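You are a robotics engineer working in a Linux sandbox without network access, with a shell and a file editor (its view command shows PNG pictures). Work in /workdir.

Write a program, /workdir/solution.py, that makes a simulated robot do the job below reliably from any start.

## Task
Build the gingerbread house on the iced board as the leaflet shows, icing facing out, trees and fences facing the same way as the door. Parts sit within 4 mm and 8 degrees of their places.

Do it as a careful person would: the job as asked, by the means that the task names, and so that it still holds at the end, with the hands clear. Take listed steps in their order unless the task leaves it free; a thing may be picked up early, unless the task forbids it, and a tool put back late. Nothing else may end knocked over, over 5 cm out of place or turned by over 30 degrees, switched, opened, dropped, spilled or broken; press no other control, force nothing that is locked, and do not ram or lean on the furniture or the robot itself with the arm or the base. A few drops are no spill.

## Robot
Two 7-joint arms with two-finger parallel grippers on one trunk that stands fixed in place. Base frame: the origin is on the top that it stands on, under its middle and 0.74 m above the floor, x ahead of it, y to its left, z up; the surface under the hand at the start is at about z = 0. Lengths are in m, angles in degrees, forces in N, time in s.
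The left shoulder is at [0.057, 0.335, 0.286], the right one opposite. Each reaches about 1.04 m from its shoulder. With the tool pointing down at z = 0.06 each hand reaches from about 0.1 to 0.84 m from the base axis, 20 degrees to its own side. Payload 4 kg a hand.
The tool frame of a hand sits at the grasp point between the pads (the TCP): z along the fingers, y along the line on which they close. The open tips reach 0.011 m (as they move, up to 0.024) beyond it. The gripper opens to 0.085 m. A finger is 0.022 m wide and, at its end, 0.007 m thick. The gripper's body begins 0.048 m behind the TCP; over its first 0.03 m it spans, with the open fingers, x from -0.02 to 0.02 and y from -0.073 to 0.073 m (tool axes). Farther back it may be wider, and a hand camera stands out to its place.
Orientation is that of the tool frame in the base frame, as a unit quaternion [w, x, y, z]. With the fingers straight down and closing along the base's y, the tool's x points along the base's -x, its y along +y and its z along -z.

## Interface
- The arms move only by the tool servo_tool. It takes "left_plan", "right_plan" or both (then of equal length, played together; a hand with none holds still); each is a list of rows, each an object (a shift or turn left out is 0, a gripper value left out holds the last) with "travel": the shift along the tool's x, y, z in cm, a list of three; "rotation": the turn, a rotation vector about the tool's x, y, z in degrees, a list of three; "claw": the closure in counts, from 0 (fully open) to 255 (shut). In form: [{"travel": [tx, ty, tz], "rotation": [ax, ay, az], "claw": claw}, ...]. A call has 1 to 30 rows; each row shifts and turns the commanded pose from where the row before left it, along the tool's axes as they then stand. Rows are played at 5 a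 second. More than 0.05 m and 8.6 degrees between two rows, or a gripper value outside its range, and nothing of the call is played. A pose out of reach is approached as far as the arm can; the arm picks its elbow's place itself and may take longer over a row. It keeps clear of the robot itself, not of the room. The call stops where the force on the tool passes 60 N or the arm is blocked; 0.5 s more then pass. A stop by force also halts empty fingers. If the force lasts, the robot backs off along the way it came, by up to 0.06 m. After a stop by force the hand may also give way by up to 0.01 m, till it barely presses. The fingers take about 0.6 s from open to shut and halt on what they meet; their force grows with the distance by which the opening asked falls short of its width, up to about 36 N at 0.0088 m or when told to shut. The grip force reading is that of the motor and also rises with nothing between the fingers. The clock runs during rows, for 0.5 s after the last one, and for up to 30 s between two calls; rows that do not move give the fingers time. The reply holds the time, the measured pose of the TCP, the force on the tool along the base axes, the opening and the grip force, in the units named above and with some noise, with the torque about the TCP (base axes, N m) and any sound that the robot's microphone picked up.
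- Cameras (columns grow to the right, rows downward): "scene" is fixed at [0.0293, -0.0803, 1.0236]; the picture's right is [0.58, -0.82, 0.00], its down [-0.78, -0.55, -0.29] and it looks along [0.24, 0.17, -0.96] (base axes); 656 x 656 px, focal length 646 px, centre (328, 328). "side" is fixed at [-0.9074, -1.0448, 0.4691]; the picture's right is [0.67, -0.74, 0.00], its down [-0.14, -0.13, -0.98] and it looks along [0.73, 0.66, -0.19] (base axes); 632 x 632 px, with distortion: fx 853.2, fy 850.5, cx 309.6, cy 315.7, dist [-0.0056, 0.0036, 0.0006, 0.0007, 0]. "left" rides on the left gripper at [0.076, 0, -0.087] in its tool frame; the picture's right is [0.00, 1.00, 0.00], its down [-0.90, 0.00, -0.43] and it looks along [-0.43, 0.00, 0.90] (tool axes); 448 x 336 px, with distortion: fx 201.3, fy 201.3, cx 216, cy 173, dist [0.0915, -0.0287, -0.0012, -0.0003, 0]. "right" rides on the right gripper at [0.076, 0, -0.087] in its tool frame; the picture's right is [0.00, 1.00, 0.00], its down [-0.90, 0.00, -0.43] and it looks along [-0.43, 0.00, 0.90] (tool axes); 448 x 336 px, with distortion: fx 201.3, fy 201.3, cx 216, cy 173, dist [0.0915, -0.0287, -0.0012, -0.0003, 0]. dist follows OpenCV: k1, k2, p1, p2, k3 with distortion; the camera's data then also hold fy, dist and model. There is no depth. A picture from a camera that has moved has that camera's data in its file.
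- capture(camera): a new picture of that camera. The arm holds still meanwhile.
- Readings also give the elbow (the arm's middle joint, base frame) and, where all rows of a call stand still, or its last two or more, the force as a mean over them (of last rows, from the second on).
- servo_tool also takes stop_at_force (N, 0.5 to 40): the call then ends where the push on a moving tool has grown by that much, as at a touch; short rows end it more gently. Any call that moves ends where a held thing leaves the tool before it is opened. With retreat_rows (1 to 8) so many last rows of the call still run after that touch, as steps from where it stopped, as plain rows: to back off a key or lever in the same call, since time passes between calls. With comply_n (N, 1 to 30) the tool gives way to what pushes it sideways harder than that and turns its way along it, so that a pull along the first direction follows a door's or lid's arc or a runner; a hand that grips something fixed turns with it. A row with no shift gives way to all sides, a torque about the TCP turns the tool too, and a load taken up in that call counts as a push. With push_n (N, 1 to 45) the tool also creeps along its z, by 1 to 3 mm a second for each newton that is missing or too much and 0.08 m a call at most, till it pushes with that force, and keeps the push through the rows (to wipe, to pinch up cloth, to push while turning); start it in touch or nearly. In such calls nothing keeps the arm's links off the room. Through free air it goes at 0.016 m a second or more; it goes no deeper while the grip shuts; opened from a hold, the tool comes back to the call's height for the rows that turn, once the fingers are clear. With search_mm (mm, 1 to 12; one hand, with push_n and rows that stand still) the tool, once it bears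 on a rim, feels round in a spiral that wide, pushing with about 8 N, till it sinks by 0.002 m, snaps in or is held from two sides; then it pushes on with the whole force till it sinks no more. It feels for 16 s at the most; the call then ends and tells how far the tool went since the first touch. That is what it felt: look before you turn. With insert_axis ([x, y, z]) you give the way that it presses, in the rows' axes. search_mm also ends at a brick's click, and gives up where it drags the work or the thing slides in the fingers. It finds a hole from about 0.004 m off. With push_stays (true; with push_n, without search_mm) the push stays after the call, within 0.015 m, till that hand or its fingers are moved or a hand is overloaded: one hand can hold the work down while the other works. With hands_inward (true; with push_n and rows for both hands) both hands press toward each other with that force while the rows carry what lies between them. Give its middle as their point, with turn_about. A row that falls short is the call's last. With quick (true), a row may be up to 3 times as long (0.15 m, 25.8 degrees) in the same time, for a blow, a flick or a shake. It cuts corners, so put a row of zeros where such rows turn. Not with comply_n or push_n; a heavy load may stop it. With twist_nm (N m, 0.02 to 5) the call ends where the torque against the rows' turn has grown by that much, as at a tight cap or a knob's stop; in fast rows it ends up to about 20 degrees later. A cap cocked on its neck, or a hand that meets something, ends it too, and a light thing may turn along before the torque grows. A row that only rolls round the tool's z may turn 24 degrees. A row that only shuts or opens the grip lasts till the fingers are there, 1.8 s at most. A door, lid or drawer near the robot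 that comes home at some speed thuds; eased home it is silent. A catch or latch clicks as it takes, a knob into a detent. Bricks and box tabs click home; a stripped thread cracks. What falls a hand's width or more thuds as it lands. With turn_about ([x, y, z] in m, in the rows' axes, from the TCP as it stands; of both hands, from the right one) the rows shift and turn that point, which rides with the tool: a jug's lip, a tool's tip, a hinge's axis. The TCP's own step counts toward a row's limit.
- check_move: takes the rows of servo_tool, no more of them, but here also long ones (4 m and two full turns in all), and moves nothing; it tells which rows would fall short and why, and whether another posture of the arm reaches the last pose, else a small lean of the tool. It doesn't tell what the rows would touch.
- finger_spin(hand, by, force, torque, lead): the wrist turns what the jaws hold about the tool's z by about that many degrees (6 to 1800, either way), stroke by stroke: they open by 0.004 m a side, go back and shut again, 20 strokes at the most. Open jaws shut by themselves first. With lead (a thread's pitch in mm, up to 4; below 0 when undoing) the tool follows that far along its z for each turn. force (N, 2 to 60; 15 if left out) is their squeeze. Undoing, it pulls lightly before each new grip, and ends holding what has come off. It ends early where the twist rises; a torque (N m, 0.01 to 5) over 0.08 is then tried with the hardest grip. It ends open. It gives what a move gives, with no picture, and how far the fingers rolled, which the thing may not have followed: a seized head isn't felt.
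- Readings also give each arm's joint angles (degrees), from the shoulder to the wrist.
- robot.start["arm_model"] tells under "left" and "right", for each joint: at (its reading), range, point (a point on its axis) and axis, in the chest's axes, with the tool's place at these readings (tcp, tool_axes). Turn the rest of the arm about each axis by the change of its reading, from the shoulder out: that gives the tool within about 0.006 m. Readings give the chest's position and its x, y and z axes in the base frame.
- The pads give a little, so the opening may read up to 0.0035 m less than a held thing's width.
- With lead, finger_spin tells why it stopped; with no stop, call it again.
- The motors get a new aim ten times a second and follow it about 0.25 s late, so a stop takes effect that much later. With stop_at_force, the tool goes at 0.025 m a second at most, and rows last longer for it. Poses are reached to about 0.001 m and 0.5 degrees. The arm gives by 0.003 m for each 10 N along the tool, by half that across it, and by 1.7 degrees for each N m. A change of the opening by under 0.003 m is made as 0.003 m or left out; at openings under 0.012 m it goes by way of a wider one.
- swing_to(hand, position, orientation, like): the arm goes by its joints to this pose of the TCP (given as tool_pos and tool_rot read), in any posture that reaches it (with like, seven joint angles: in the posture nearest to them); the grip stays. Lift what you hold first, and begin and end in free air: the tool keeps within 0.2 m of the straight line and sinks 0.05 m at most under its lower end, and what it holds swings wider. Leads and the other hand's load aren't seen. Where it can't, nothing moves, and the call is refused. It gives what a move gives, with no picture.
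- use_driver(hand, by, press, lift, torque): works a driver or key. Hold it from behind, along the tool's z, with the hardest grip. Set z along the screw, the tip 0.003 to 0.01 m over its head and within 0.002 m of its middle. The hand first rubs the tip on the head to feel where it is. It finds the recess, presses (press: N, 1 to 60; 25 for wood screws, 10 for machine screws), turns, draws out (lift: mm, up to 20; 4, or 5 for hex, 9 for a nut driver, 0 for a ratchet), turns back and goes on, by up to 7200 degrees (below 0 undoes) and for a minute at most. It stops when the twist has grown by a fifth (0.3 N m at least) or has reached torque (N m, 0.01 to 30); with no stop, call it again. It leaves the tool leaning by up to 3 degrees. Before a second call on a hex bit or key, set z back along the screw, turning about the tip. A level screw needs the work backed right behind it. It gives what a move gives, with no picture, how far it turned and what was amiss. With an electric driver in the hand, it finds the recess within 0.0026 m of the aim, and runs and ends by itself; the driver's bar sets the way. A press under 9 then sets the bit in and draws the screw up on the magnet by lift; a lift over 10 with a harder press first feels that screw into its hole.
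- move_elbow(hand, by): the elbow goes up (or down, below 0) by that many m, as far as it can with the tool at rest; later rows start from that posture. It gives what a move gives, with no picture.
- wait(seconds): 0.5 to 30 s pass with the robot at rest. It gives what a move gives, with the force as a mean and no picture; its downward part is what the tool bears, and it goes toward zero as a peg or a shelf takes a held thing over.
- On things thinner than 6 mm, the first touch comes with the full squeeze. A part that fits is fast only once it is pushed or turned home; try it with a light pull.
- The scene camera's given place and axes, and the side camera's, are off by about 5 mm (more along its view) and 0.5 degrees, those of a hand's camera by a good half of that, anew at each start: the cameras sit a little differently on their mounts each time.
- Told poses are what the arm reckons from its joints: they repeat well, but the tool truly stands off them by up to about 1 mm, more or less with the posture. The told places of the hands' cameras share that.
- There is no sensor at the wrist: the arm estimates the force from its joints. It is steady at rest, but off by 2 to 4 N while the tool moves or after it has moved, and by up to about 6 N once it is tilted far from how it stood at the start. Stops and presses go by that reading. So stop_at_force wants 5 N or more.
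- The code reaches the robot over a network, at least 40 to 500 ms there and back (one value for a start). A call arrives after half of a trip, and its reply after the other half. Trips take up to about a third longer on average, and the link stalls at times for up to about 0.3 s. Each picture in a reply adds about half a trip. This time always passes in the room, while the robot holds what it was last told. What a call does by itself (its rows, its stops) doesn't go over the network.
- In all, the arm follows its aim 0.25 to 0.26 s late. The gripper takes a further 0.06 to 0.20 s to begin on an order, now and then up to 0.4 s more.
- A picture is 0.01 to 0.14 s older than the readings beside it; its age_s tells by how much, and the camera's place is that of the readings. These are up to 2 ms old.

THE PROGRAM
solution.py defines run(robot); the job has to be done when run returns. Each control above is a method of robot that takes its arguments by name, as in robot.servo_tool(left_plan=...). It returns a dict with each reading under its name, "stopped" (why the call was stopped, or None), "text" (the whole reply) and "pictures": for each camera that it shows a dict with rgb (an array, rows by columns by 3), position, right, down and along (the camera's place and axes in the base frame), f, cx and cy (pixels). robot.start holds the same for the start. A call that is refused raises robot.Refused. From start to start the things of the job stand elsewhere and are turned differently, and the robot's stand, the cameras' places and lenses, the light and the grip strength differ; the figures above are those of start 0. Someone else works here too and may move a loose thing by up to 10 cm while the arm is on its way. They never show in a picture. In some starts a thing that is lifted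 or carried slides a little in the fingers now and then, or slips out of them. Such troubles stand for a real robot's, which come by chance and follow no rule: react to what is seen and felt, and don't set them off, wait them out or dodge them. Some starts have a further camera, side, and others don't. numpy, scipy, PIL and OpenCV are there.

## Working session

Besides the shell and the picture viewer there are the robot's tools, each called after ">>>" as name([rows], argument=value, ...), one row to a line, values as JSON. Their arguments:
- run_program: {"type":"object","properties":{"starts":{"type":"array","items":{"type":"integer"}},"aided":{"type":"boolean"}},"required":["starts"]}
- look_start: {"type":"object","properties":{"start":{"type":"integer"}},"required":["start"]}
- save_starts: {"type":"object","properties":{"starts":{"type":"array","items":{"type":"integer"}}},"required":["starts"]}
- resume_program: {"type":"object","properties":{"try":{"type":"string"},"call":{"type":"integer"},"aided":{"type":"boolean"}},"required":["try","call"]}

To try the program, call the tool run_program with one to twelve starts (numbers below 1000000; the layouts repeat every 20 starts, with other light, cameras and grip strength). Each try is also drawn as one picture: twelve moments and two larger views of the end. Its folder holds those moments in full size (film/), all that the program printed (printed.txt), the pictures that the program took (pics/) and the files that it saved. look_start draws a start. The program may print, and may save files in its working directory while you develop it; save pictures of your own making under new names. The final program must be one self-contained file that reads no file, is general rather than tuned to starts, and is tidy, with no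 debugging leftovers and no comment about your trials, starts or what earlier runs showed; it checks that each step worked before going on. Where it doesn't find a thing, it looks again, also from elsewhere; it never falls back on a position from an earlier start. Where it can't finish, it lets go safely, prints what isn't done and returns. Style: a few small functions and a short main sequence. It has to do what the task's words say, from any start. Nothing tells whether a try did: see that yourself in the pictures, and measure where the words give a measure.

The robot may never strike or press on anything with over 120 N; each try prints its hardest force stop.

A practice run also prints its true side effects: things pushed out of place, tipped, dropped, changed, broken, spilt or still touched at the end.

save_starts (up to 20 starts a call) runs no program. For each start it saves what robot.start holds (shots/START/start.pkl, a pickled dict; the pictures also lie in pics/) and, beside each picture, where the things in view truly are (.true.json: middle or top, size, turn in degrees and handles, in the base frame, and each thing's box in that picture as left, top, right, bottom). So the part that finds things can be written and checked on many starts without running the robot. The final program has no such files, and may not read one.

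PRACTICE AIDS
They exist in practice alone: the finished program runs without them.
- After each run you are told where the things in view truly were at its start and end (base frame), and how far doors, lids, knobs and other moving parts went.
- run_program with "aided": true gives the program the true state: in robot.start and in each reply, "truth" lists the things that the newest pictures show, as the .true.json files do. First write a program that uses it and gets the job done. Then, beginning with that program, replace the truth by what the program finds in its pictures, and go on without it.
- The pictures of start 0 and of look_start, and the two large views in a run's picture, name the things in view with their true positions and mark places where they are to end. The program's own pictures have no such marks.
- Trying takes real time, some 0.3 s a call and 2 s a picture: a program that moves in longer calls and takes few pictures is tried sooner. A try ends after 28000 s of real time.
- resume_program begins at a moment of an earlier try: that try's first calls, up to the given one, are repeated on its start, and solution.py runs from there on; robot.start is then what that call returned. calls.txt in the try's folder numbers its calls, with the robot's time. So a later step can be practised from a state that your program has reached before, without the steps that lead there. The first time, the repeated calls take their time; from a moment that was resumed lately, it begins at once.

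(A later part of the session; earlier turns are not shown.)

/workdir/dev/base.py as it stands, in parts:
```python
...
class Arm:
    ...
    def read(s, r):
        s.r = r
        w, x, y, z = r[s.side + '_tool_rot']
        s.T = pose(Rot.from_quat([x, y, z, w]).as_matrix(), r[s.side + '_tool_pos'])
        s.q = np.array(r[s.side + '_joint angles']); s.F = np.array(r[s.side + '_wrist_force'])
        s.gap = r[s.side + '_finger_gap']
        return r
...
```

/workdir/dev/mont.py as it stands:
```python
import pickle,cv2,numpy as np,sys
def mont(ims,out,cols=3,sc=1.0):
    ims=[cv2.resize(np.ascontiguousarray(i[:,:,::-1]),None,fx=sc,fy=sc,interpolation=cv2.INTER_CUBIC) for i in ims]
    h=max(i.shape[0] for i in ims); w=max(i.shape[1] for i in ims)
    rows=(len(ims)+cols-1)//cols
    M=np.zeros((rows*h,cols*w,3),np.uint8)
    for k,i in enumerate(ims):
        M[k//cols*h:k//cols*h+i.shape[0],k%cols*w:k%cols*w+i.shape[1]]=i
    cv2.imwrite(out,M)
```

View /workdir/v/a.png

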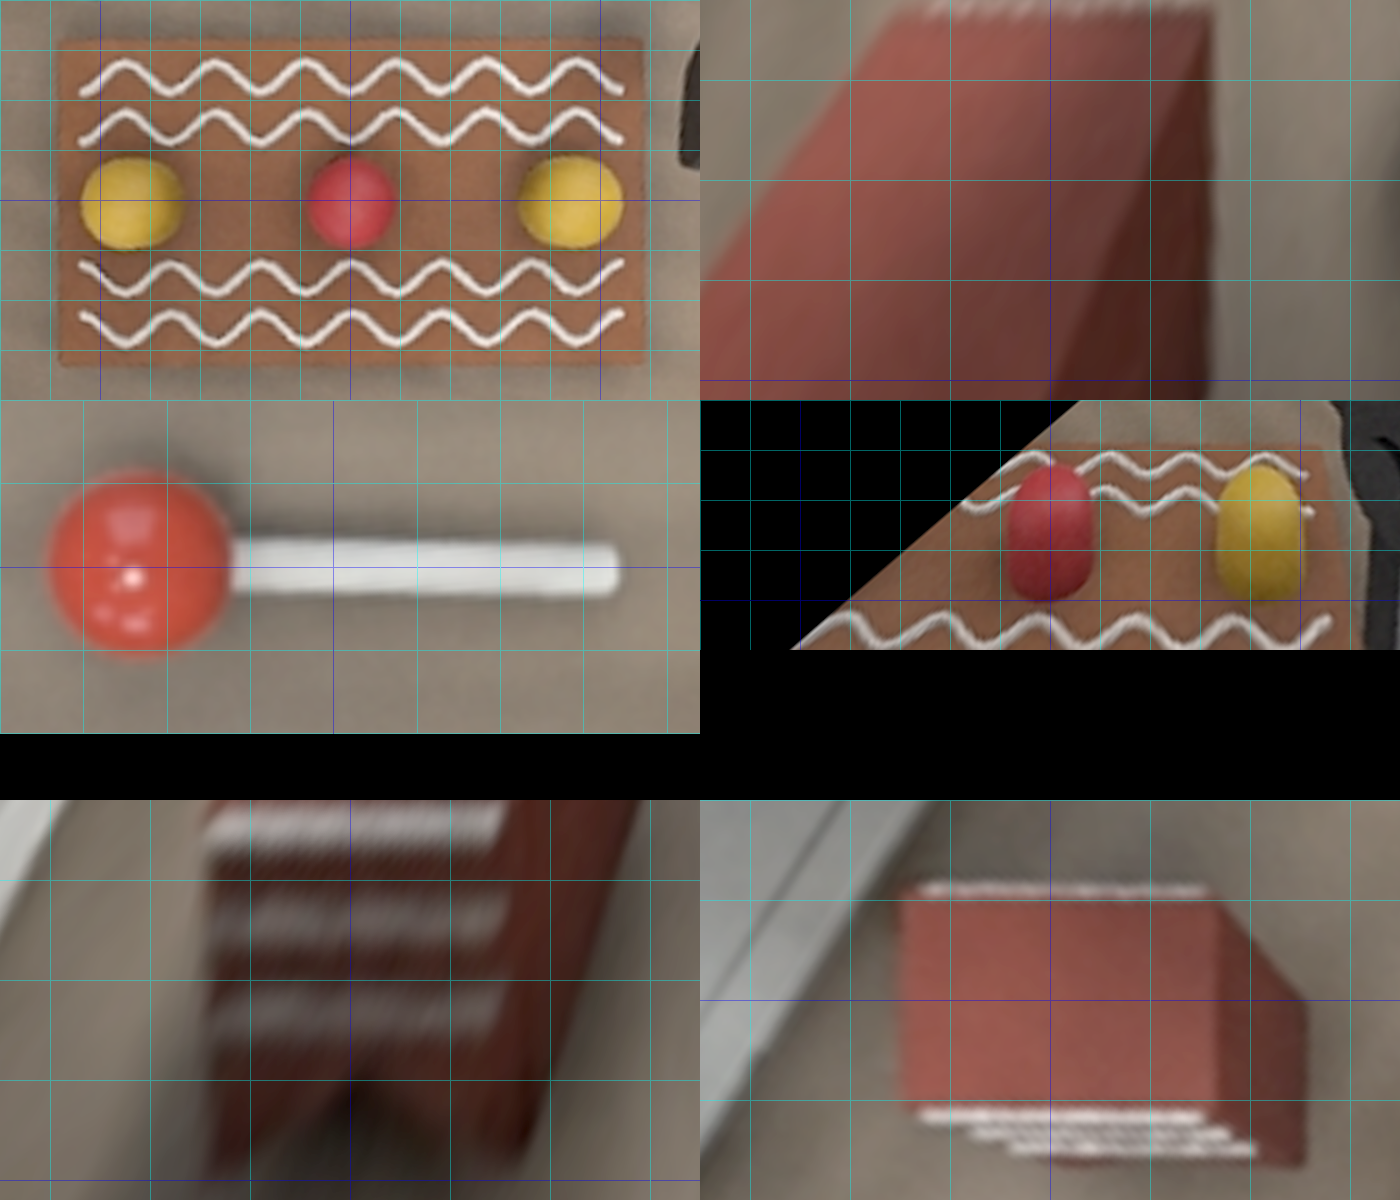

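```bash
cd /workdir/dev; cat > p1_geom.py <<'EOF'
from functools import lru_cache

import cv2
import numpy as np
from scipy.ndimage import map_coordinates
from scipy.spatial.transform import Rotation

MM = 0.001
UP = np.array([0.0, 0.0, 1.0])
inv = np.linalg.inv
norm = np.linalg.norm


# ---------------------------------------------------------------- poses

def unit(v):
    return np.asarray(v, float) / (norm(v, axis=-1, keepdims=True) + 1e-12)


def frame(axes=np.eye(3), origin=(0, 0, 0)):
    T = np.eye(4)
    T[:3, :3], T[:3, 3] = axes, origin
    return T


def shift(x=0.0, y=0.0, z=0.0):
    return frame(origin=(x, y, z))


def turn(axis, degrees):
    return frame(Rotation.from_euler(axis, degrees, degrees=True).as_matrix())


def motion(twist):
    """The pose that a shift and a rotation vector stand for."""
    return frame(Rotation.from_rotvec(twist[3:]).as_matrix(), twist[:3])


def twist_of(T):
    return np.r_[T[:3, 3], Rotation.from_matrix(T[:3, :3]).as_rotvec()]


def adjoint(T):
    R = T[:3, :3]
    return np.block([[R, np.cross(T[:3, 3], R.T).T], [np.zeros((3, 3)), R]])


def carry(T, points):
    return np.asarray(points) @ T[:3, :3].T + T[:3, 3]


def apart(A, B):
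    """Distance (m) and angle (degrees) between two poses."""
    d = twist_of(inv(A) @ B)
    return norm(d[:3]), np.degrees(norm(d[3:]))


def spread(mm, degrees):
    """Six standard deviations of a pose."""
    return np.r_[np.broadcast_to(mm, 3) * MM, np.radians(np.broadcast_to(degrees, 3))]


DOWN = turn("y", 180)
LYING = turn("x", 90)


# ---------------------------------------------------------------- shapes

def rectangle(x0, x1, z0, z1):
    return [(x0, z0), (x1, z0), (x1, z1), (x0, z1)]


def circle(radius, x=0, z=0):
    angles = np.radians(np.arange(0, 360, 30))
    return np.c_[x + radius * np.cos(angles), z + radius * np.sin(angles)]


def mirrored(right_half):
    return right_half + [(-x, z) for x, z in right_half[::-1] if x]


class Prism:
    """An outline (x, z in mm, anticlockwise) drawn out along y, with rounded edges."""

    def __init__(self, outline, thickness, colour=None, radius=0.6, place=np.eye(4)):
        self.colour, self.radius, self.place = colour, radius * MM, place
        outline = np.array(outline, float) * MM
        along = unit(np.roll(outline, -1, 0) - outline)
        self.normals = np.c_[along[:, 1], -along[:, 0]]
        before = np.roll(self.normals, 1, 0)
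        mitre = (self.normals + before) / (1 + (self.normals * before).sum(1, keepdims=True))
        self.core = outline - self.radius * mitre
        self.half = thickness * MM / 2 - self.radius
        self.corners = carry(place, [[(x, y, z) for x, z in outline] for y in np.array([-0.5, 0.5]) * thickness * MM])

    def edges(self, step):
        """Rows of point, direction and the two normals that meet there, along all convex edges."""
        rows, y = [], np.array([0.0, 1.0, 0.0])
        core, normals = np.insert(self.core, 1, 0, 1), np.insert(self.normals, 1, 0, 1)
        for i, (a, b) in enumerate(zip(core, np.roll(core, -1, 0))):
            lines = [(a + s * self.half * y, b + s * self.half * y, normals[i], s * y) for s in (-1, 1)]
            if np.cross(normals[i], normals[i - 1])[1] > 0:
                lines.append((a - self.half * y, a + self.half * y, normals[i - 1], normals[i]))
            for p, q, first, second in lines:
                n = int(np.ceil(norm(q - p) / step))
                rows += [(p + (q - p) * (k + 0.5) / n, unit(q - p), first, second) for k in range(n)]
        rows = np.array(rows) @ self.place[:3, :3].T
        rows[:, 0] += self.place[:3, 3]
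        return rows

    def distance(self, points):
        """Signed distance of points from the surface."""
        p = carry(inv(self.place), points)
        side = np.roll(self.core, -1, 0) - self.core
        w = p[:, None, ::2] - self.core
        t = np.clip((w * side).sum(2) / (side * side).sum(1), 0, 1)
        across = norm(w - t[..., None] * side, axis=2).min(1)
        spans = (w[..., 1] >= 0) != (w[..., 1] >= side[:, 1])
        left = (side[:, 0] * w[..., 1] > side[:, 1] * w[..., 0]) == (side[:, 1] > 0)
        across[(spans & left).sum(1) % 2 == 1] *= -1
        d = np.c_[across, abs(p[:, 1]) - self.half]
        return norm(d.clip(0), axis=1) + d.max(1).clip(max=0) - self.radius


class Shape:
    def __init__(self, *prisms, step=2.5):
        self.prisms = prisms
        edges = [p.edges(step * MM) for p in prisms]
        self.edges = np.concatenate(edges)
        self.radii = np.concatenate([[p.radius] * len(e) for p, e in zip(prisms, edges)])
        self.colours = np.concatenate([[p.colour] * len(e) for p, e in zip(prisms, edges)])
        self.skin = self.edges[:, 0] + self.radii[:, None] * unit(self.edges[:, 2] + self.edges[:, 3])
        self.low, self.high = self.skin.min(0), self.skin.max(0)
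        self.middle = (self.low + self.high) / 2

    def distance(self, points):
        return np.min([p.distance(points) for p in self.prisms], axis=0)

    def rim(self, eye):
        """The outline as seen from eye: points, outward normals and colours."""
        point, along, first, second = self.edges.transpose(1, 0, 2)
        sight = unit(point - eye)
        on = ((first * sight).sum(1) > 0) != ((second * sight).sum(1) > 0)
        out = unit(np.cross(sight, along))
        out *= np.sign((out * (first + second)).sum(1))[:, None]
        return (point + self.radii[:, None] * out)[on], out[on], along[on], self.colours[on]


class Board(Shape):
    """The iced board; its origin is the middle of its top, and the fences stand at -y."""
    OUTLINES = [(0, 0, 196, 224, 1), (0, 35, 90.6, 97.6, -1), (0, 35, 75.4, 82.4, 1), (26, -52, 6.5, 6.5, -1),
                (-66, -52, 19, 7.6, -1), (66, -52, 19, 7.6, -1), (-52, -94, 61, 7.6, -1), (52, -94, 61, 7.6, -1)]

    def __init__(self):
        super().__init__(Prism(rectangle(-98, 98, -18, 0), 224, "white"))
        rows = []
        for x, y, width, depth, sign in self.OUTLINES:
            for out, reach, length in (((1, 0), width, depth), ((-1, 0), width, depth),
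                                       ((0, 1), depth, width), ((0, -1), depth, width)):
                out, along = np.r_[out, 0], np.r_[out[::-1], 0]
                for t in np.linspace(2 - length / 2, length / 2 - 2, int(length / 4) + 1):
                    rows.append(((np.array([x, y, 0]) + out * reach / 2 + along * t) * MM, out * sign, along))
        self.marks = np.array(rows).transpose(1, 0, 2)

    def rim(self, eye):
        return (*self.marks, np.full(self.marks.shape[1], "white"))


def plate(right_half, colour="brown"):
    """A flat biscuit: origin under its middle, z up, icing toward -y."""
    return Shape(Prism(mirrored(right_half), 7, colour))


def gumdrop(x, colour):
    return Prism(np.r_[circle(9, x, 15)[:7], circle(9, x, 9)[6:], [(x + 9, 9)]], 18, colour, 8.6)


GABLE = plate([(45, 0), (45, 46), (56.5, 56.5), (61.3, 62.2), (56.6, 66.2), (52, 61), (0, 104.7)])
WALL = plate([(41, 0), (41, 64)])
TREE = plate([(9, 0), (9, 18), (21, 18), (14, 35), (16, 35), (9, 51), (11, 51), (0, 70)], "green")
FENCE = plate([(30, 0), (30, 33), (24, 38), (18, 33), (12, 38), (6, 33), (0, 38)])
SLAB = Shape(Prism(rectangle(-59, 59, 0, 7), 66, "brown"),
             gumdrop(-42, "yellow"), gumdrop(0, "red"), gumdrop(42, "yellow"))
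CHIMNEY = Shape(Prism([(0, 13), (16, 0), (16, 38), (-16, 38), (-16, 0)], 22, "red"))
LOLLIPOP = Shape(Prism(circle(11, 0, 57), 22, "red", 10.5),
                 Prism(circle(3), 47, "white", 0.3, shift(z=23.5 * MM) @ LYING))
BOARD = Board()


def reach_of_tips(gap):
    """How far the finger tips stand beyond the TCP at this opening."""
    return np.sqrt(0.05715 ** 2 - (gap / 2 - 0.0049) ** 2) - 0.0332


@lru_cache(None)
def gripper(gap_mm):
    """Fingers, links and palm in the tool frame."""
    y, z = gap_mm / 2, reach_of_tips(gap_mm * MM) / MM
    finger = [(y, z), (y, z - 38), (y - 1, z - 56), (y + 30, z - 62), (y + 31, z - 50), (y + 13, z - 34), (y + 7, z)]
    links = [(y - 1, z - 44), (5, -92), (44, -100), (y + 33, z - 112 + y / 3), (y + 33, z - 50)]
    prisms = [Prism(rectangle(-44, 44, -150, -72), 66, place=turn("z", 90))]
    for side in (90, -90):
        prisms += [Prism(finger, 22, place=turn("z", side)), Prism(links, 39, place=turn("z", side))]
    return Shape(*prisms, step=6)
EOF
cat > p2_see.py <<'EOF'


# ---------------------------------------------------------------- pictures

def ramp(value, zero, one):
    return np.clip((value - zero) / (one - zero), 0, 1)


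class Camera:
    """What has been learnt about one camera: the error of its told pose and its white."""

    def __init__(self):
        self.mount, self.white = np.eye(4), np.ones(3)


class Shot:
    def __init__(self, data, camera, tool=None, gap=None):
        u, _, v = np.linalg.svd(np.column_stack([data["right"], data["down"], data["along"]]))
        self.told, self.camera, self.tool, self.gap = frame(u @ v, data["position"]), camera, tool, gap
        self.rgb = data["rgb"].astype(np.float32)
        self.focal = np.array([data["f"], data.get("fy", data["f"])])
        self.centre = np.array([data["cx"], data["cy"]])
        self.dist = data.get("dist", np.zeros(5))
        self.size = np.array(self.rgb.shape[1::-1])
        self.nudge, self.maps, self.others = np.eye(4), {}, []

    @property
    def pose(self):
        return self.told @ self.camera.mount @ self.nudge

    def pixels(self, points, T=np.eye(4)):
        q = carry(inv(self.pose) @ T, points)
        x, y = np.moveaxis((q[..., :2] / q[..., 2:].clip(1e-3)).clip(-1.7, 1.7), -1, 0)
        k1, k2, p1, p2, k3 = self.dist
        r = x * x + y * y
        s = r.clip(max=2.5)
        g = 1 + s * (k1 + s * (k2 + s * k3))
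        bent = np.stack([x * g + 2 * p1 * x * y + p2 * (r + 2 * x * x), y * g + p1 * (r + 2 * y * y) + 2 * p2 * x * y], -1)
        return bent * self.focal + self.centre

    def covered(self, bodies, margin=3):
        """Mask of the pixels that these (shape, pose) pairs or the camera's own gripper may cover."""
        mask = np.zeros(self.rgb.shape[:2], np.uint8)
        own = [] if self.tool is None else [(gripper(round(self.gap / MM)), self.tool)]
        for shape, T in list(bodies) + own + self.others:
            for prism in shape.prisms:
                if carry(inv(self.pose) @ T, prism.corners)[..., 2].max() > 0:
                    near, far = np.round(self.pixels(prism.corners, T)).astype(np.int32)
                    sides = np.stack([near, np.roll(near, 1, 0), np.roll(far, 1, 0), far], 1)
                    for face in (near, far, *sides):
                        cv2.fillPoly(mask, [face], 1)
        mask[:2], mask[-2:], mask[:, :2], mask[:, -2:] = 1, 1, 1, 1
        return cv2.dilate(mask, np.ones((2 * margin + 1,) * 2, np.uint8))

    def likeness(self, colour):
        """How much each pixel looks like a colour, 0 to 1."""
        if not self.maps:
            rgb = cv2.GaussianBlur(self.rgb, (0, 0), 0.6) / self.camera.white.astype(np.float32)
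            r, g, b = np.log(rgb + 5).transpose(2, 0, 1)
            u, v = r - g, b - g
            self.maps = {
                "brown": ramp(u, 0.27, 0.42) * ramp(u + v, 0.48, 0.34) * ramp(u + v, -0.3, -0.12),
                "red": ramp(u, 0.32, 0.5) * ramp(u + 1.5 * v, 0.08, 0.26),
                "green": ramp(u, -0.08, -0.28) * ramp(v, -0.1, -0.3),
                "yellow": ramp(u + v, -0.35, -0.6) * ramp(u, -0.05, 0.08),
                "white": rgb.min(2) / np.percentile(rgb.min(2), 98),
                "wood": ramp(u, 0.04, 0.09) * ramp(u, 0.36, 0.28) * ramp(v, -0.03, -0.08) * ramp(v, -0.5, -0.4),
            }
        return self.maps[colour]


def sample(image, pixels, order=1):
    return map_coordinates(image, np.moveaxis(pixels[..., ::-1], -1, 0), order=order, mode="nearest")


def find_edges(shot, colour, pixels, normals, reach):
    """Where each normal leaves the colour, in pixels from its start, and whether it clearly does."""
    steps = np.arange(-reach - 2.5, reach + 2.6, 0.5)
    profile = sample(shot.likeness(colour), pixels[:, None] + steps[:, None] * normals[:, None])
    three = (profile[:, :-2] + profile[:, 1:-1] + profile[:, 2:]) / 3
    fall, steps = three[:, :-6] - three[:, 6:], steps[4:-4]
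    sharp = profile[:, 3:-5] - profile[:, 5:-3]
    best = np.argmax((fall + 0.5 * sharp) * (1 - 0.3 * abs(steps) / reach), axis=1)
    clear = fall[np.arange(len(best)), best] > (0.15 if colour == "white" else 0.4)
    offset = steps[best]
    for _ in range(2):
        line = pixels[:, None] + (offset[:, None] + np.linspace(-2, 2, 9))[..., None] * normals[:, None]
        rgb = np.stack([sample(shot.rgb[..., c], line) for c in range(3)], -1)
        contrast = rgb[:, 0] - rgb[:, -1]
        share = ((rgb - rgb[:, -1:]) * contrast[:, None]).sum(2) / ((contrast ** 2).sum(1)[:, None] + 1)
        offset = offset + (share[:, 1:-1].sum(1) / 2 - 1.75).clip(-0.8, 0.8)
    return offset, clear


def visible_rim(shot, shape, T, mask, floor):
    """Outline points that nothing hides: points, their pixels, the normals there and the colours."""
    points, out, along, colours = shape.rim(carry(inv(T), shot.pose[:3, 3]))
    pixels = shot.pixels(points, T)
    tangent = unit(shot.pixels(points + 1e-4 * along, T) - pixels)
    normals = tangent[:, ::-1] * [1, -1]
    normals *= np.sign(((shot.pixels(points + 1e-4 * out, T) - pixels) * normals).sum(1))[:, None]
    free = (sample(mask, pixels, 0) == 0) & (carry(T, points)[:, 2] > floor)
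    return points[free], pixels[free], normals[free], colours[free]


def measure(shot, shape, T, mask, reach, floor=-1.0):
    """Normal equations for a small motion of the shape onto its edges, and counts of edges met and due."""
    points, pixels, normals, colours = visible_rim(shot, shape, T, mask, floor)
    offset, clear = np.zeros(len(points)), np.zeros(len(points), bool)
    for colour in set(colours):
        own = colours == colour
        offset[own], clear[own] = find_edges(shot, colour, pixels[own], normals[own], reach)
    slope = np.stack([((shot.pixels(points + 1e-5 * e, T) - pixels) * normals).sum(1) for e in np.eye(3)], 1) / 1e-5
    jacobian = np.c_[slope, np.cross(points, slope)]
    weight = clear / (1 + (offset / (0.3 * reach)) ** 2) / (0.5 * reach) ** 2
    weighted = jacobian.T * weight
    return weighted @ jacobian, weighted @ offset, (clear & (abs(offset) < 1.2)).sum(), len(points)


def loosened(hessian, gradient, shot, T, slack):
    """The same equations, allowing for the camera's pose being a little off in this shot."""
    to_shape = adjoint(inv(T) @ shot.pose)
    damp = inv(np.eye(6) + hessian @ to_shape @ np.diag(slack ** 2) @ to_shape.T)
    return damp @ hessian, damp @ gradient


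SLACK = spread(0.2, 0.05)


def fit(shots, shape, guess, sigma, bodies=(), reaches=(6, 4, 3, 2, 1.5, 1.5), floor=-1.0, slack=SLACK):
    """The pose near a guess (sigma: in the shape's axes) that lays the outline on the pictures' edges,
    and the share of the outline that is met."""
    masks = [shot.covered(bodies) for shot in shots]
    T, centre = guess, shift(*shape.middle)
    to_centre = adjoint(inv(centre))
    prior = to_centre.T @ np.diag(sigma ** -2.0) @ to_centre
    for reach in reaches:
        hessian, gradient, met, due = prior.copy(), prior @ twist_of(inv(T) @ guess), 0, 0
        for shot, mask in zip(shots, masks):
            h, g, m, d = measure(shot, shape, T, mask, reach, floor)
            h, g = loosened(h, g, shot, T, slack)
            hessian, gradient, met, due = hessian + h, gradient + g, met + m, due + d
        T = T @ motion(np.linalg.solve(hessian, gradient))
    return T, met / max(due, 12)
EOF
cat > t1.py <<'EOF'
import pickle,sys,time
exec(open('p1_geom.py').read()+open('p2_see.py').read())
from mont import mont
np.set_printoptions(precision=2,suppress=True,linewidth=200)
S=pickle.load(open('../runs/004_start0/shots.pkl','rb')); M=pickle.load(open('M0.pkl','rb'))
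cams={k:Camera() for k in M}
for k in M: cams[k].mount=M[k]
sh=[Shot(s,cams[s['side']],s['T'],s['gap']) for s in S]
for i in (0,38):
    w=np.median([sample(sh[i].rgb[...,c],sh[i].pixels(np.array([[.346+x,.009+y,.018] for x in (-.03,.03) for y in (-.02,0,.02)]))) for c in range(3)],1); sh[i].camera.white=w/w[1]; print(w)
def draw(shot,items,sc=3,crop=None,mask=None):
    im=cv2.resize(shot.rgb.astype(np.uint8),None,fx=sc,fy=sc,interpolation=cv2.INTER_CUBIC)
    for shape,T in items:
        p=shot.pixels(shape.rim(carry(inv(T),shot.pose[:3,3]))[0],T)
        for q in (p+.5)*sc-.5: cv2.circle(im,tuple(int(round(a*4)) for a in q),4,(0,255,255),-1,cv2.LINE_AA,2)
    if mask is not None:
        m=cv2.resize(mask,None,fx=sc,fy=sc,interpolation=cv2.INTER_NEAREST); im[cv2.Canny(m*255,50,100)>0]=(255,0,255)
    if crop:
        c=(shot.pixels(items[0][0].middle,items[0][1])*sc).astype(int); c=np.clip(c,crop,np.array(im.shape[1::-1])-crop); im=im[c[1]-crop:c[1]+crop,c[0]-crop:c[0]+crop]
    return im[::-1,::-1]
def show(T): return '%s ypr %s'%(T[:3,3]*1000,Rotation.from_matrix(T[:3,:3]).as_euler('ZYX',degrees=True))
if __name__=='__main__':
  P=lambda x,y,z,a: shift(x,y,z)@turn('z',a)
  O=dict(door=(GABLE,P(.467,.25,.006,-86),range(10,16)),win=(GABLE,P(.458,.39,.006,-86),range(16,22)),w1=(WALL,P(.399,.386,.006,-86),[16,17,18,19,21,22,23]),w2=(WALL,P(.407,.246,.006,-86),[10,11,12,13,14,24,25]),
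   t1=(TREE,P(.387,-.238,.006,-115),range(48,58)),t2=(TREE,P(.42,-.17,.006,-115),range(48,58)),f1=(FENCE,P(.311,-.26,.006,-115),range(48,58)),f2=(FENCE,P(.353,-.169,.006,-115),range(48,58)),
   slab=(SLAB,P(.193,.206,0,-74),range(26,31)),chim=(CHIMNEY,P(.487,-.165,0,-147),range(58,63)),lol=(LOLLIPOP,P(.184,-.1,.008,176)@turn('x',82)@shift(z=-.034),range(63,67)))
  ims=[]
  for n,(s,T,idx) in O.items():
    oth=[(a,b) for m,(a,b,_) in O.items() if m!=n]; fl=.021 if n[0] in 'dwtf' else -1
    t=time.time(); T1,sup=fit([sh[i] for i in idx],s,T,spread(5,5),oth,floor=fl); print(n,show(T1),'%.2f %.2fs'%(sup,time.time()-t))
    for i in list(idx)[:5]:
        T2,sup=fit([sh[i]],s,T1,spread([3,3,.05],[.02,.02,3]),oth,floor=fl); print('    ',i,show(inv(T1)@T2),'%.2f'%sup)
    if n in('door','t1','f1','slab','chim','lol'): ims.append(draw(sh[list(idx)[2]],[(s,T1)],3,220))
  mont(ims,'../v/a.png',3)
  mont([draw(sh[i],[],1,mask=sh[i].covered([],0)) for i in (0,32,35)]+[np.stack([sh[i].likeness(c) for c in cs],-1)[::-1,::-1]*255 for cs in (('brown','green','red'),('wood','wood','yellow')) for i in (3,11,49)],'../v/b.png',3)
EOF
python3 t1.py
```

```text
[195.83 190.55 183.67]
[207.74 212.47 212.24]
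door [467.22 249.91   6.53] ypr [-86.39  -0.04  -0.06] 0.92 0.23s
     10 [ 0.02  0.14 -0.  ] ypr [-0.07  0.   -0.  ] 0.99
     11 [-0.06 -0.11  0.01] ypr [ 0.03  0.   -0.  ] 0.97
     12 [-0.12  0.11 -0.  ] ypr [0.37 0.   0.  ] 0.96
     13 [ 0.23 -0.05  0.01] ypr [ 0.07 -0.   -0.  ] 0.94
     14 [-0.37 -0.13 -0.  ] ypr [-0.05  0.    0.  ] 0.75
win [458.34 389.66   6.33] ypr [-86.51   0.    -0.08] 0.96 0.21s
     16 [-0.04  0.03  0.  ] ypr [ 0.07 -0.   -0.  ] 1.00
     17 [-0.36  0.46 -0.  ] ypr [-0.47 -0.   -0.  ] 1.00
     18 [-0.29  0.15 -0.  ] ypr [-0.45 -0.   -0.  ] 0.98
     19 [ 0.15 -0.1   0.  ] ypr [ 0.08 -0.   -0.  ] 0.95
     20 [ 0.76 -0.03  0.  ] ypr [0.12 0.   0.  ] 0.89
w1 [399.16 385.97   6.01] ypr [-86.54  -0.13   0.29] 0.91 0.11s
     16 [-0.08 -0.42  0.  ] ypr [-0.01 -0.   -0.  ] 0.94
     17 [ 0.12  0.51 -0.  ] ypr [ 0.04 -0.   -0.  ] 0.99
     18 [ 0.05  0.47 -0.  ] ypr [-0.35  0.   -0.  ] 0.98
     19 [ 0.9  -0.41 -0.  ] ypr [ 0.19  0.   -0.  ] 0.92
     21 [-0.65 -0.47 -0.  ] ypr [-0.29 -0.   -0.  ] 1.00
w2 [407.63 246.04   6.17] ypr [-86.41  -0.02   0.05] 0.95 0.11s
     10 [-0.33 -0.2  -0.  ] ypr [-0.07  0.   -0.  ] 0.95
     11 [-0.3   0.22 -0.01] ypr [-0.13  0.    0.  ] 0.99
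     12 [-0.47  0.71 -0.  ] ypr [-0.12 -0.    0.  ] 0.98
     13 [ 0.46 -0.24 -0.  ] ypr [0.08 0.   0.  ] 0.89
     14 [ 0.27 -0.38 -0.  ] ypr [-0.75 -0.   -0.  ] 0.99
t1 [ 388.13 -239.03    5.03] ypr [-115.8     0.16    0.35] 0.84 0.32s
     48 [ 0.12  0.04 -0.  ] ypr [ 0.56 -0.   -0.  ] 0.80
     49 [-0.13  0.24 -0.  ] ypr [-0.39  0.   -0.  ] 0.85
     50 [ 0.03  0.06 -0.01] ypr [0.43 0.   0.  ] 0.86
     51 [ 0.33  0.36 -0.01] ypr [0.78 0.   0.  ] 0.85
     52 [ 0.18 -0.48 -0.  ] ypr [ 0.69  0.   -0.  ] 0.72
t2 [ 420.68 -170.3     4.99] ypr [-116.8    -0.3     0.18] 0.79 0.08s
     48 [ 0.14  0.11 -0.  ] ypr [-0.46 -0.    0.  ] 0.80
     49 [-0.38  0.28 -0.  ] ypr [ 0.14  0.   -0.  ] 0.85
     50 [-0.39 -0.15  0.  ] ypr [-0.08 -0.    0.  ] 0.86
     51 [-0.17 -0.15 -0.  ] ypr [-0.27 -0.    0.  ] 0.94
     52 [-0.   -0.51  0.  ] ypr [ 1.64 -0.    0.  ] 0.78
f1 [ 311.73 -260.6     7.34] ypr [-115.01    0.04    1.12] 0.96 0.09s
     48 [ 0.31 -0.16  0.  ] ypr [ 0.26 -0.    0.  ] 0.91
     49 [-0.24  0.02 -0.  ] ypr [-0.09 -0.   -0.  ] 0.96
     50 [-0.15 -0.23 -0.  ] ypr [ 0.04 -0.    0.  ] 0.98
     51 [ 0.07 -0.09 -0.  ] ypr [-0.06  0.    0.  ] 1.00
     52 [ 0.08 -0.25 -0.  ] ypr [-0.32 -0.   -0.  ] 0.98
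f2 [ 354.26 -169.95    7.22] ypr [-115.6    -0.37    0.68] 0.93 0.09s
     48 [ 0.01 -0.18  0.  ] ypr [-0.39  0.    0.  ] 0.86
     49 [-0.26  0.09  0.  ] ypr [ 0.04  0.   -0.  ] 0.96
     50 [-0.06 -0.31  0.  ] ypr [-0.  0. -0.] 1.00
     51 [ 0.11 -0.11  0.  ] ypr [ 0.04  0.   -0.  ] 0.98
     52 [ 0.65 -0.3  -0.  ] ypr [ 0.74 -0.   -0.  ] 1.00
slab [193.47 206.     0.21] ypr [-73.89  -0.36  -0.69] 0.89 0.19s
     26 [ 0.09 -0.42  0.  ] ypr [0.12 0.   0.  ] 0.91
     27 [-0.1   0.35  0.  ] ypr [-0.05 -0.   -0.  ] 0.97
     28 [ 0.04  0.42 -0.  ] ypr [-0.02 -0.   -0.  ] 0.95
     29 [ 0.    0.29 -0.  ] ypr [-0.02 -0.   -0.  ] 0.97
     30 [-0.05  0.03 -0.01] ypr [ 0. -0.  0.] 0.96
chim [ 486.96 -165.74   -0.12] ypr [-147.81   -0.74    0.69] 0.83 0.17s
     58 [-0.15  0.01  0.  ] ypr [-0.67  0.   -0.  ] 0.64
     59 [-0.4   0.36  0.  ] ypr [-0.31 -0.   -0.  ] 0.93
     60 [ 0.27  0.04 -0.  ] ypr [-0.2 -0.  -0. ] 0.91
     61 [ 0.05 -0.02 -0.  ] ypr [-0.06 -0.    0.  ] 0.88
     62 [ 0.03 -0.02 -0.  ] ypr [ 0.07 -0.    0.  ] 0.91
lol [ 181.67 -133.76    3.11] ypr [175.61  -1.15  82.08] 0.95 0.14s
     63 [-0.15  0.04 -0.  ] ypr [ 0.31 -0.   -0.  ] 0.98
     64 [-0.59 -0.06 -0.  ] ypr [ 0.05  0.   -0.  ] 1.00
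     65 [ 0.31 -0.15  0.  ] ypr [ 0.35 -0.    0.  ] 0.97
     66 [0.25 0.03 0.  ] ypr [0.59 0.   0.  ] 0.89
```

View /workdir/v/a.png

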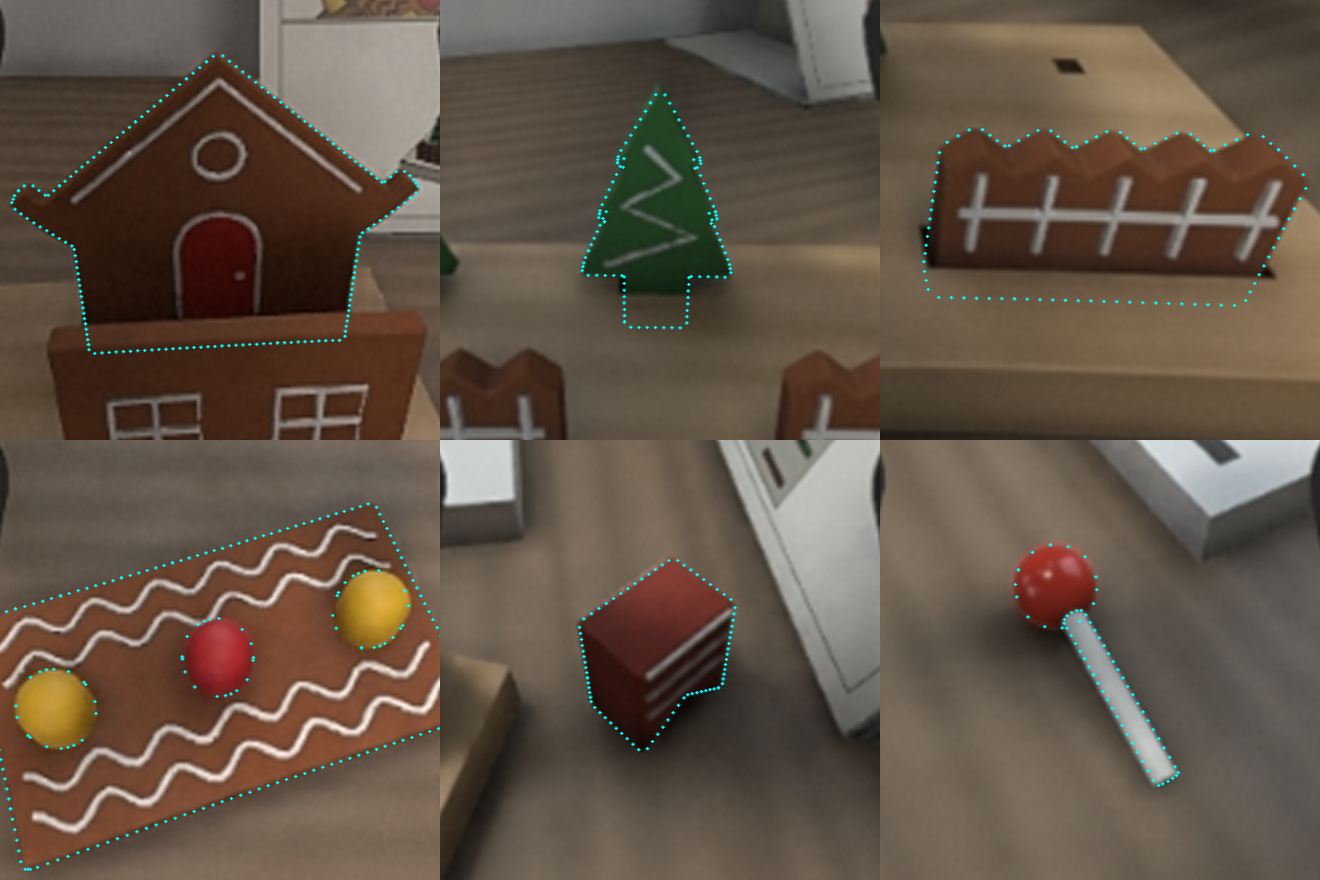

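View /workdir/v/b.png

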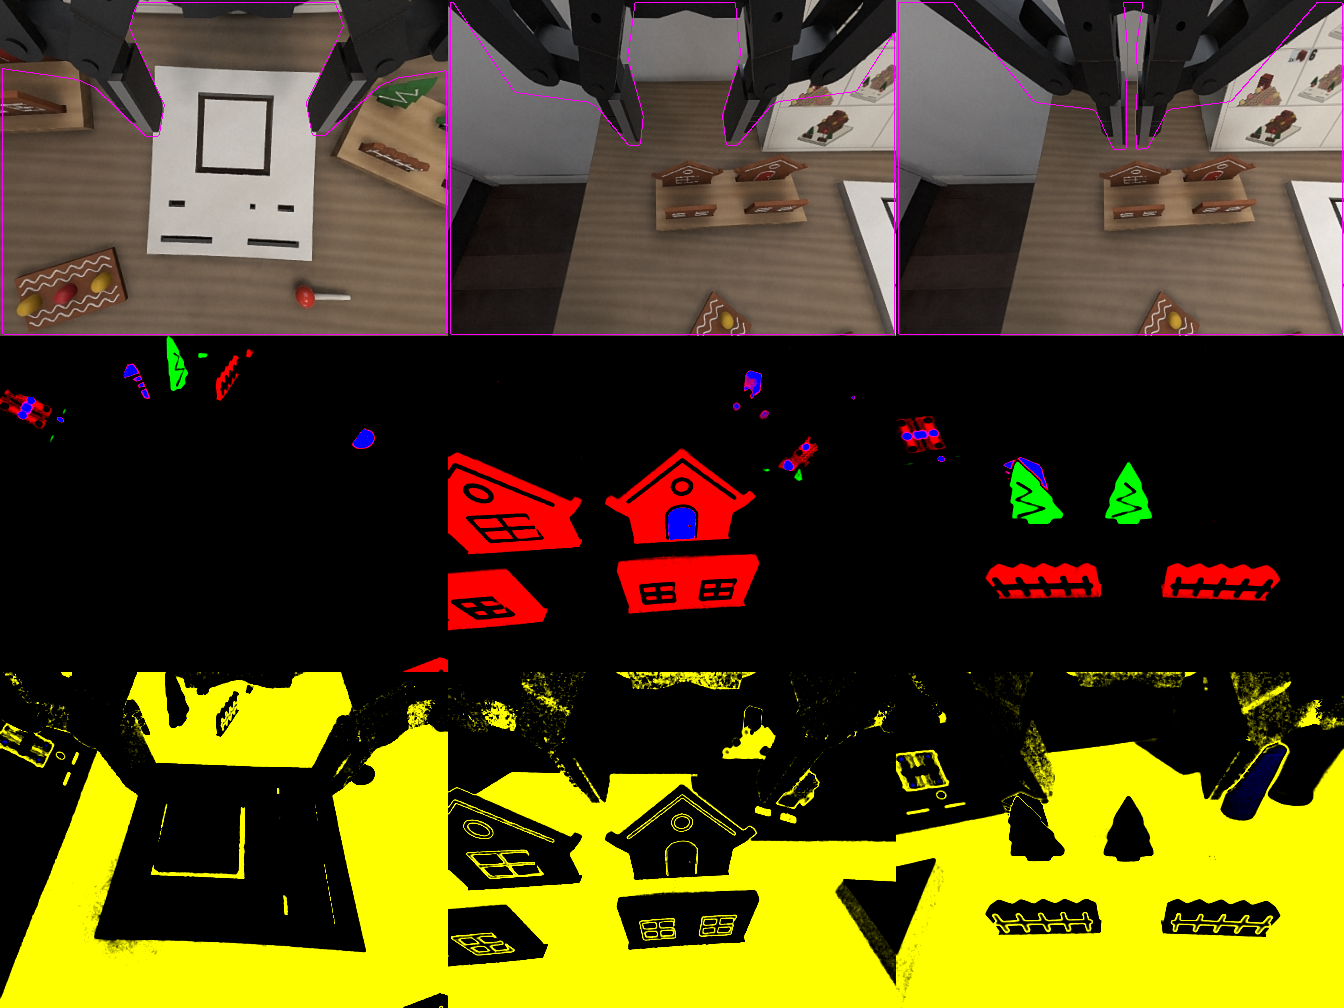

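```bash
cd /workdir/dev; cat > t2.py <<'EOF'
from t1 import *
def ld(i,c='scene'):
    return Shot(pickle.load(open(f'../shots/{i}/start.pkl','rb'))['pictures'][c],Camera())
def ray(s,p):
    d=np.r_[(np.array(p)-s.centre)/s.focal,1]; return s.pose[:3,3],unit(s.pose[:3,:3]@d)
def tri(obs):
    A=np.zeros((3,3));b=np.zeros(3)
    for s,p in obs:
        o,d=ray(s,p); Pm=np.eye(3)-np.outer(d,d); A+=Pm;b+=Pm@o
    return np.linalg.solve(A,b)
def wire(shot,bodies,sc=1):
    im=cv2.resize(shot.rgb.astype(np.uint8),None,fx=sc,fy=sc,interpolation=cv2.INTER_CUBIC)
    for shape,T in bodies:
        for pr in shape.prisms:
            a,b=((shot.pixels(pr.corners,T)+.5)*sc).astype(np.int32)
            cv2.polylines(im,[a,b]+[np.array([p,q]) for p,q in zip(a,b)],True,(0,255,255),1)
    return im
if __name__=='__main__':
  print('bracket L',tri([(ld(3),(803-656,1089-656)),(ld(5),(996-656,509)),(ld(16),(193,475)),(ld(0),(286,464))]))
  print('bracket R',tri([(ld(3),(817-656,1107-656)),(ld(5),(1034-656,508)),(ld(16),(212,501)),(ld(0),(312,484))]))
  print('leaf top left',tri([(ld(0),(412,13)),(ld(0,'side'),(352,242))]))
  print('leaf bot left',tri([(ld(0),(349,182)),(ld(0,'side'),(316,365))]))
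  POST=Shape(Prism(circle(55),70,place=shift(z=.035)@LYING),Prism([(-110,70),(62,70),(62,115),(0,115),(-110,700),(-170,700),(-60,115),(-110,115)],50),step=20)
  LEAF=Shape(Prism([(0,0),(193,0),(186,265)],420),step=20)
  SILL=Shape(Prism(rectangle(170,400,290,330),1200),step=50)
  ims=[]
  for i,c,x,y in ((0,'side',.5325,.02),(3,'scene',.5325,-.03),(0,'scene',.5325,.02),(5,'side',.5325,-.03),(9,'side',.5325,-.13),(14,'scene',.4805,-.068)):
    ims.append(wire(ld(i,c),[(POST,np.eye(4)),(LEAF,shift(x,y)),(SILL,shift(x,y))]))
  mont(ims,'../v/a.png',3,.85)
EOF
python3 t2.py
```

```text
[195.83 190.55 183.67]
[207.74 212.47 212.24]
bracket L [0.07 0.02 0.1 ]
bracket R [ 0.07 -0.02  0.11]
leaf top left [0.67 0.24 0.26]
leaf bot left [ 0.54  0.23 -0.02]
```

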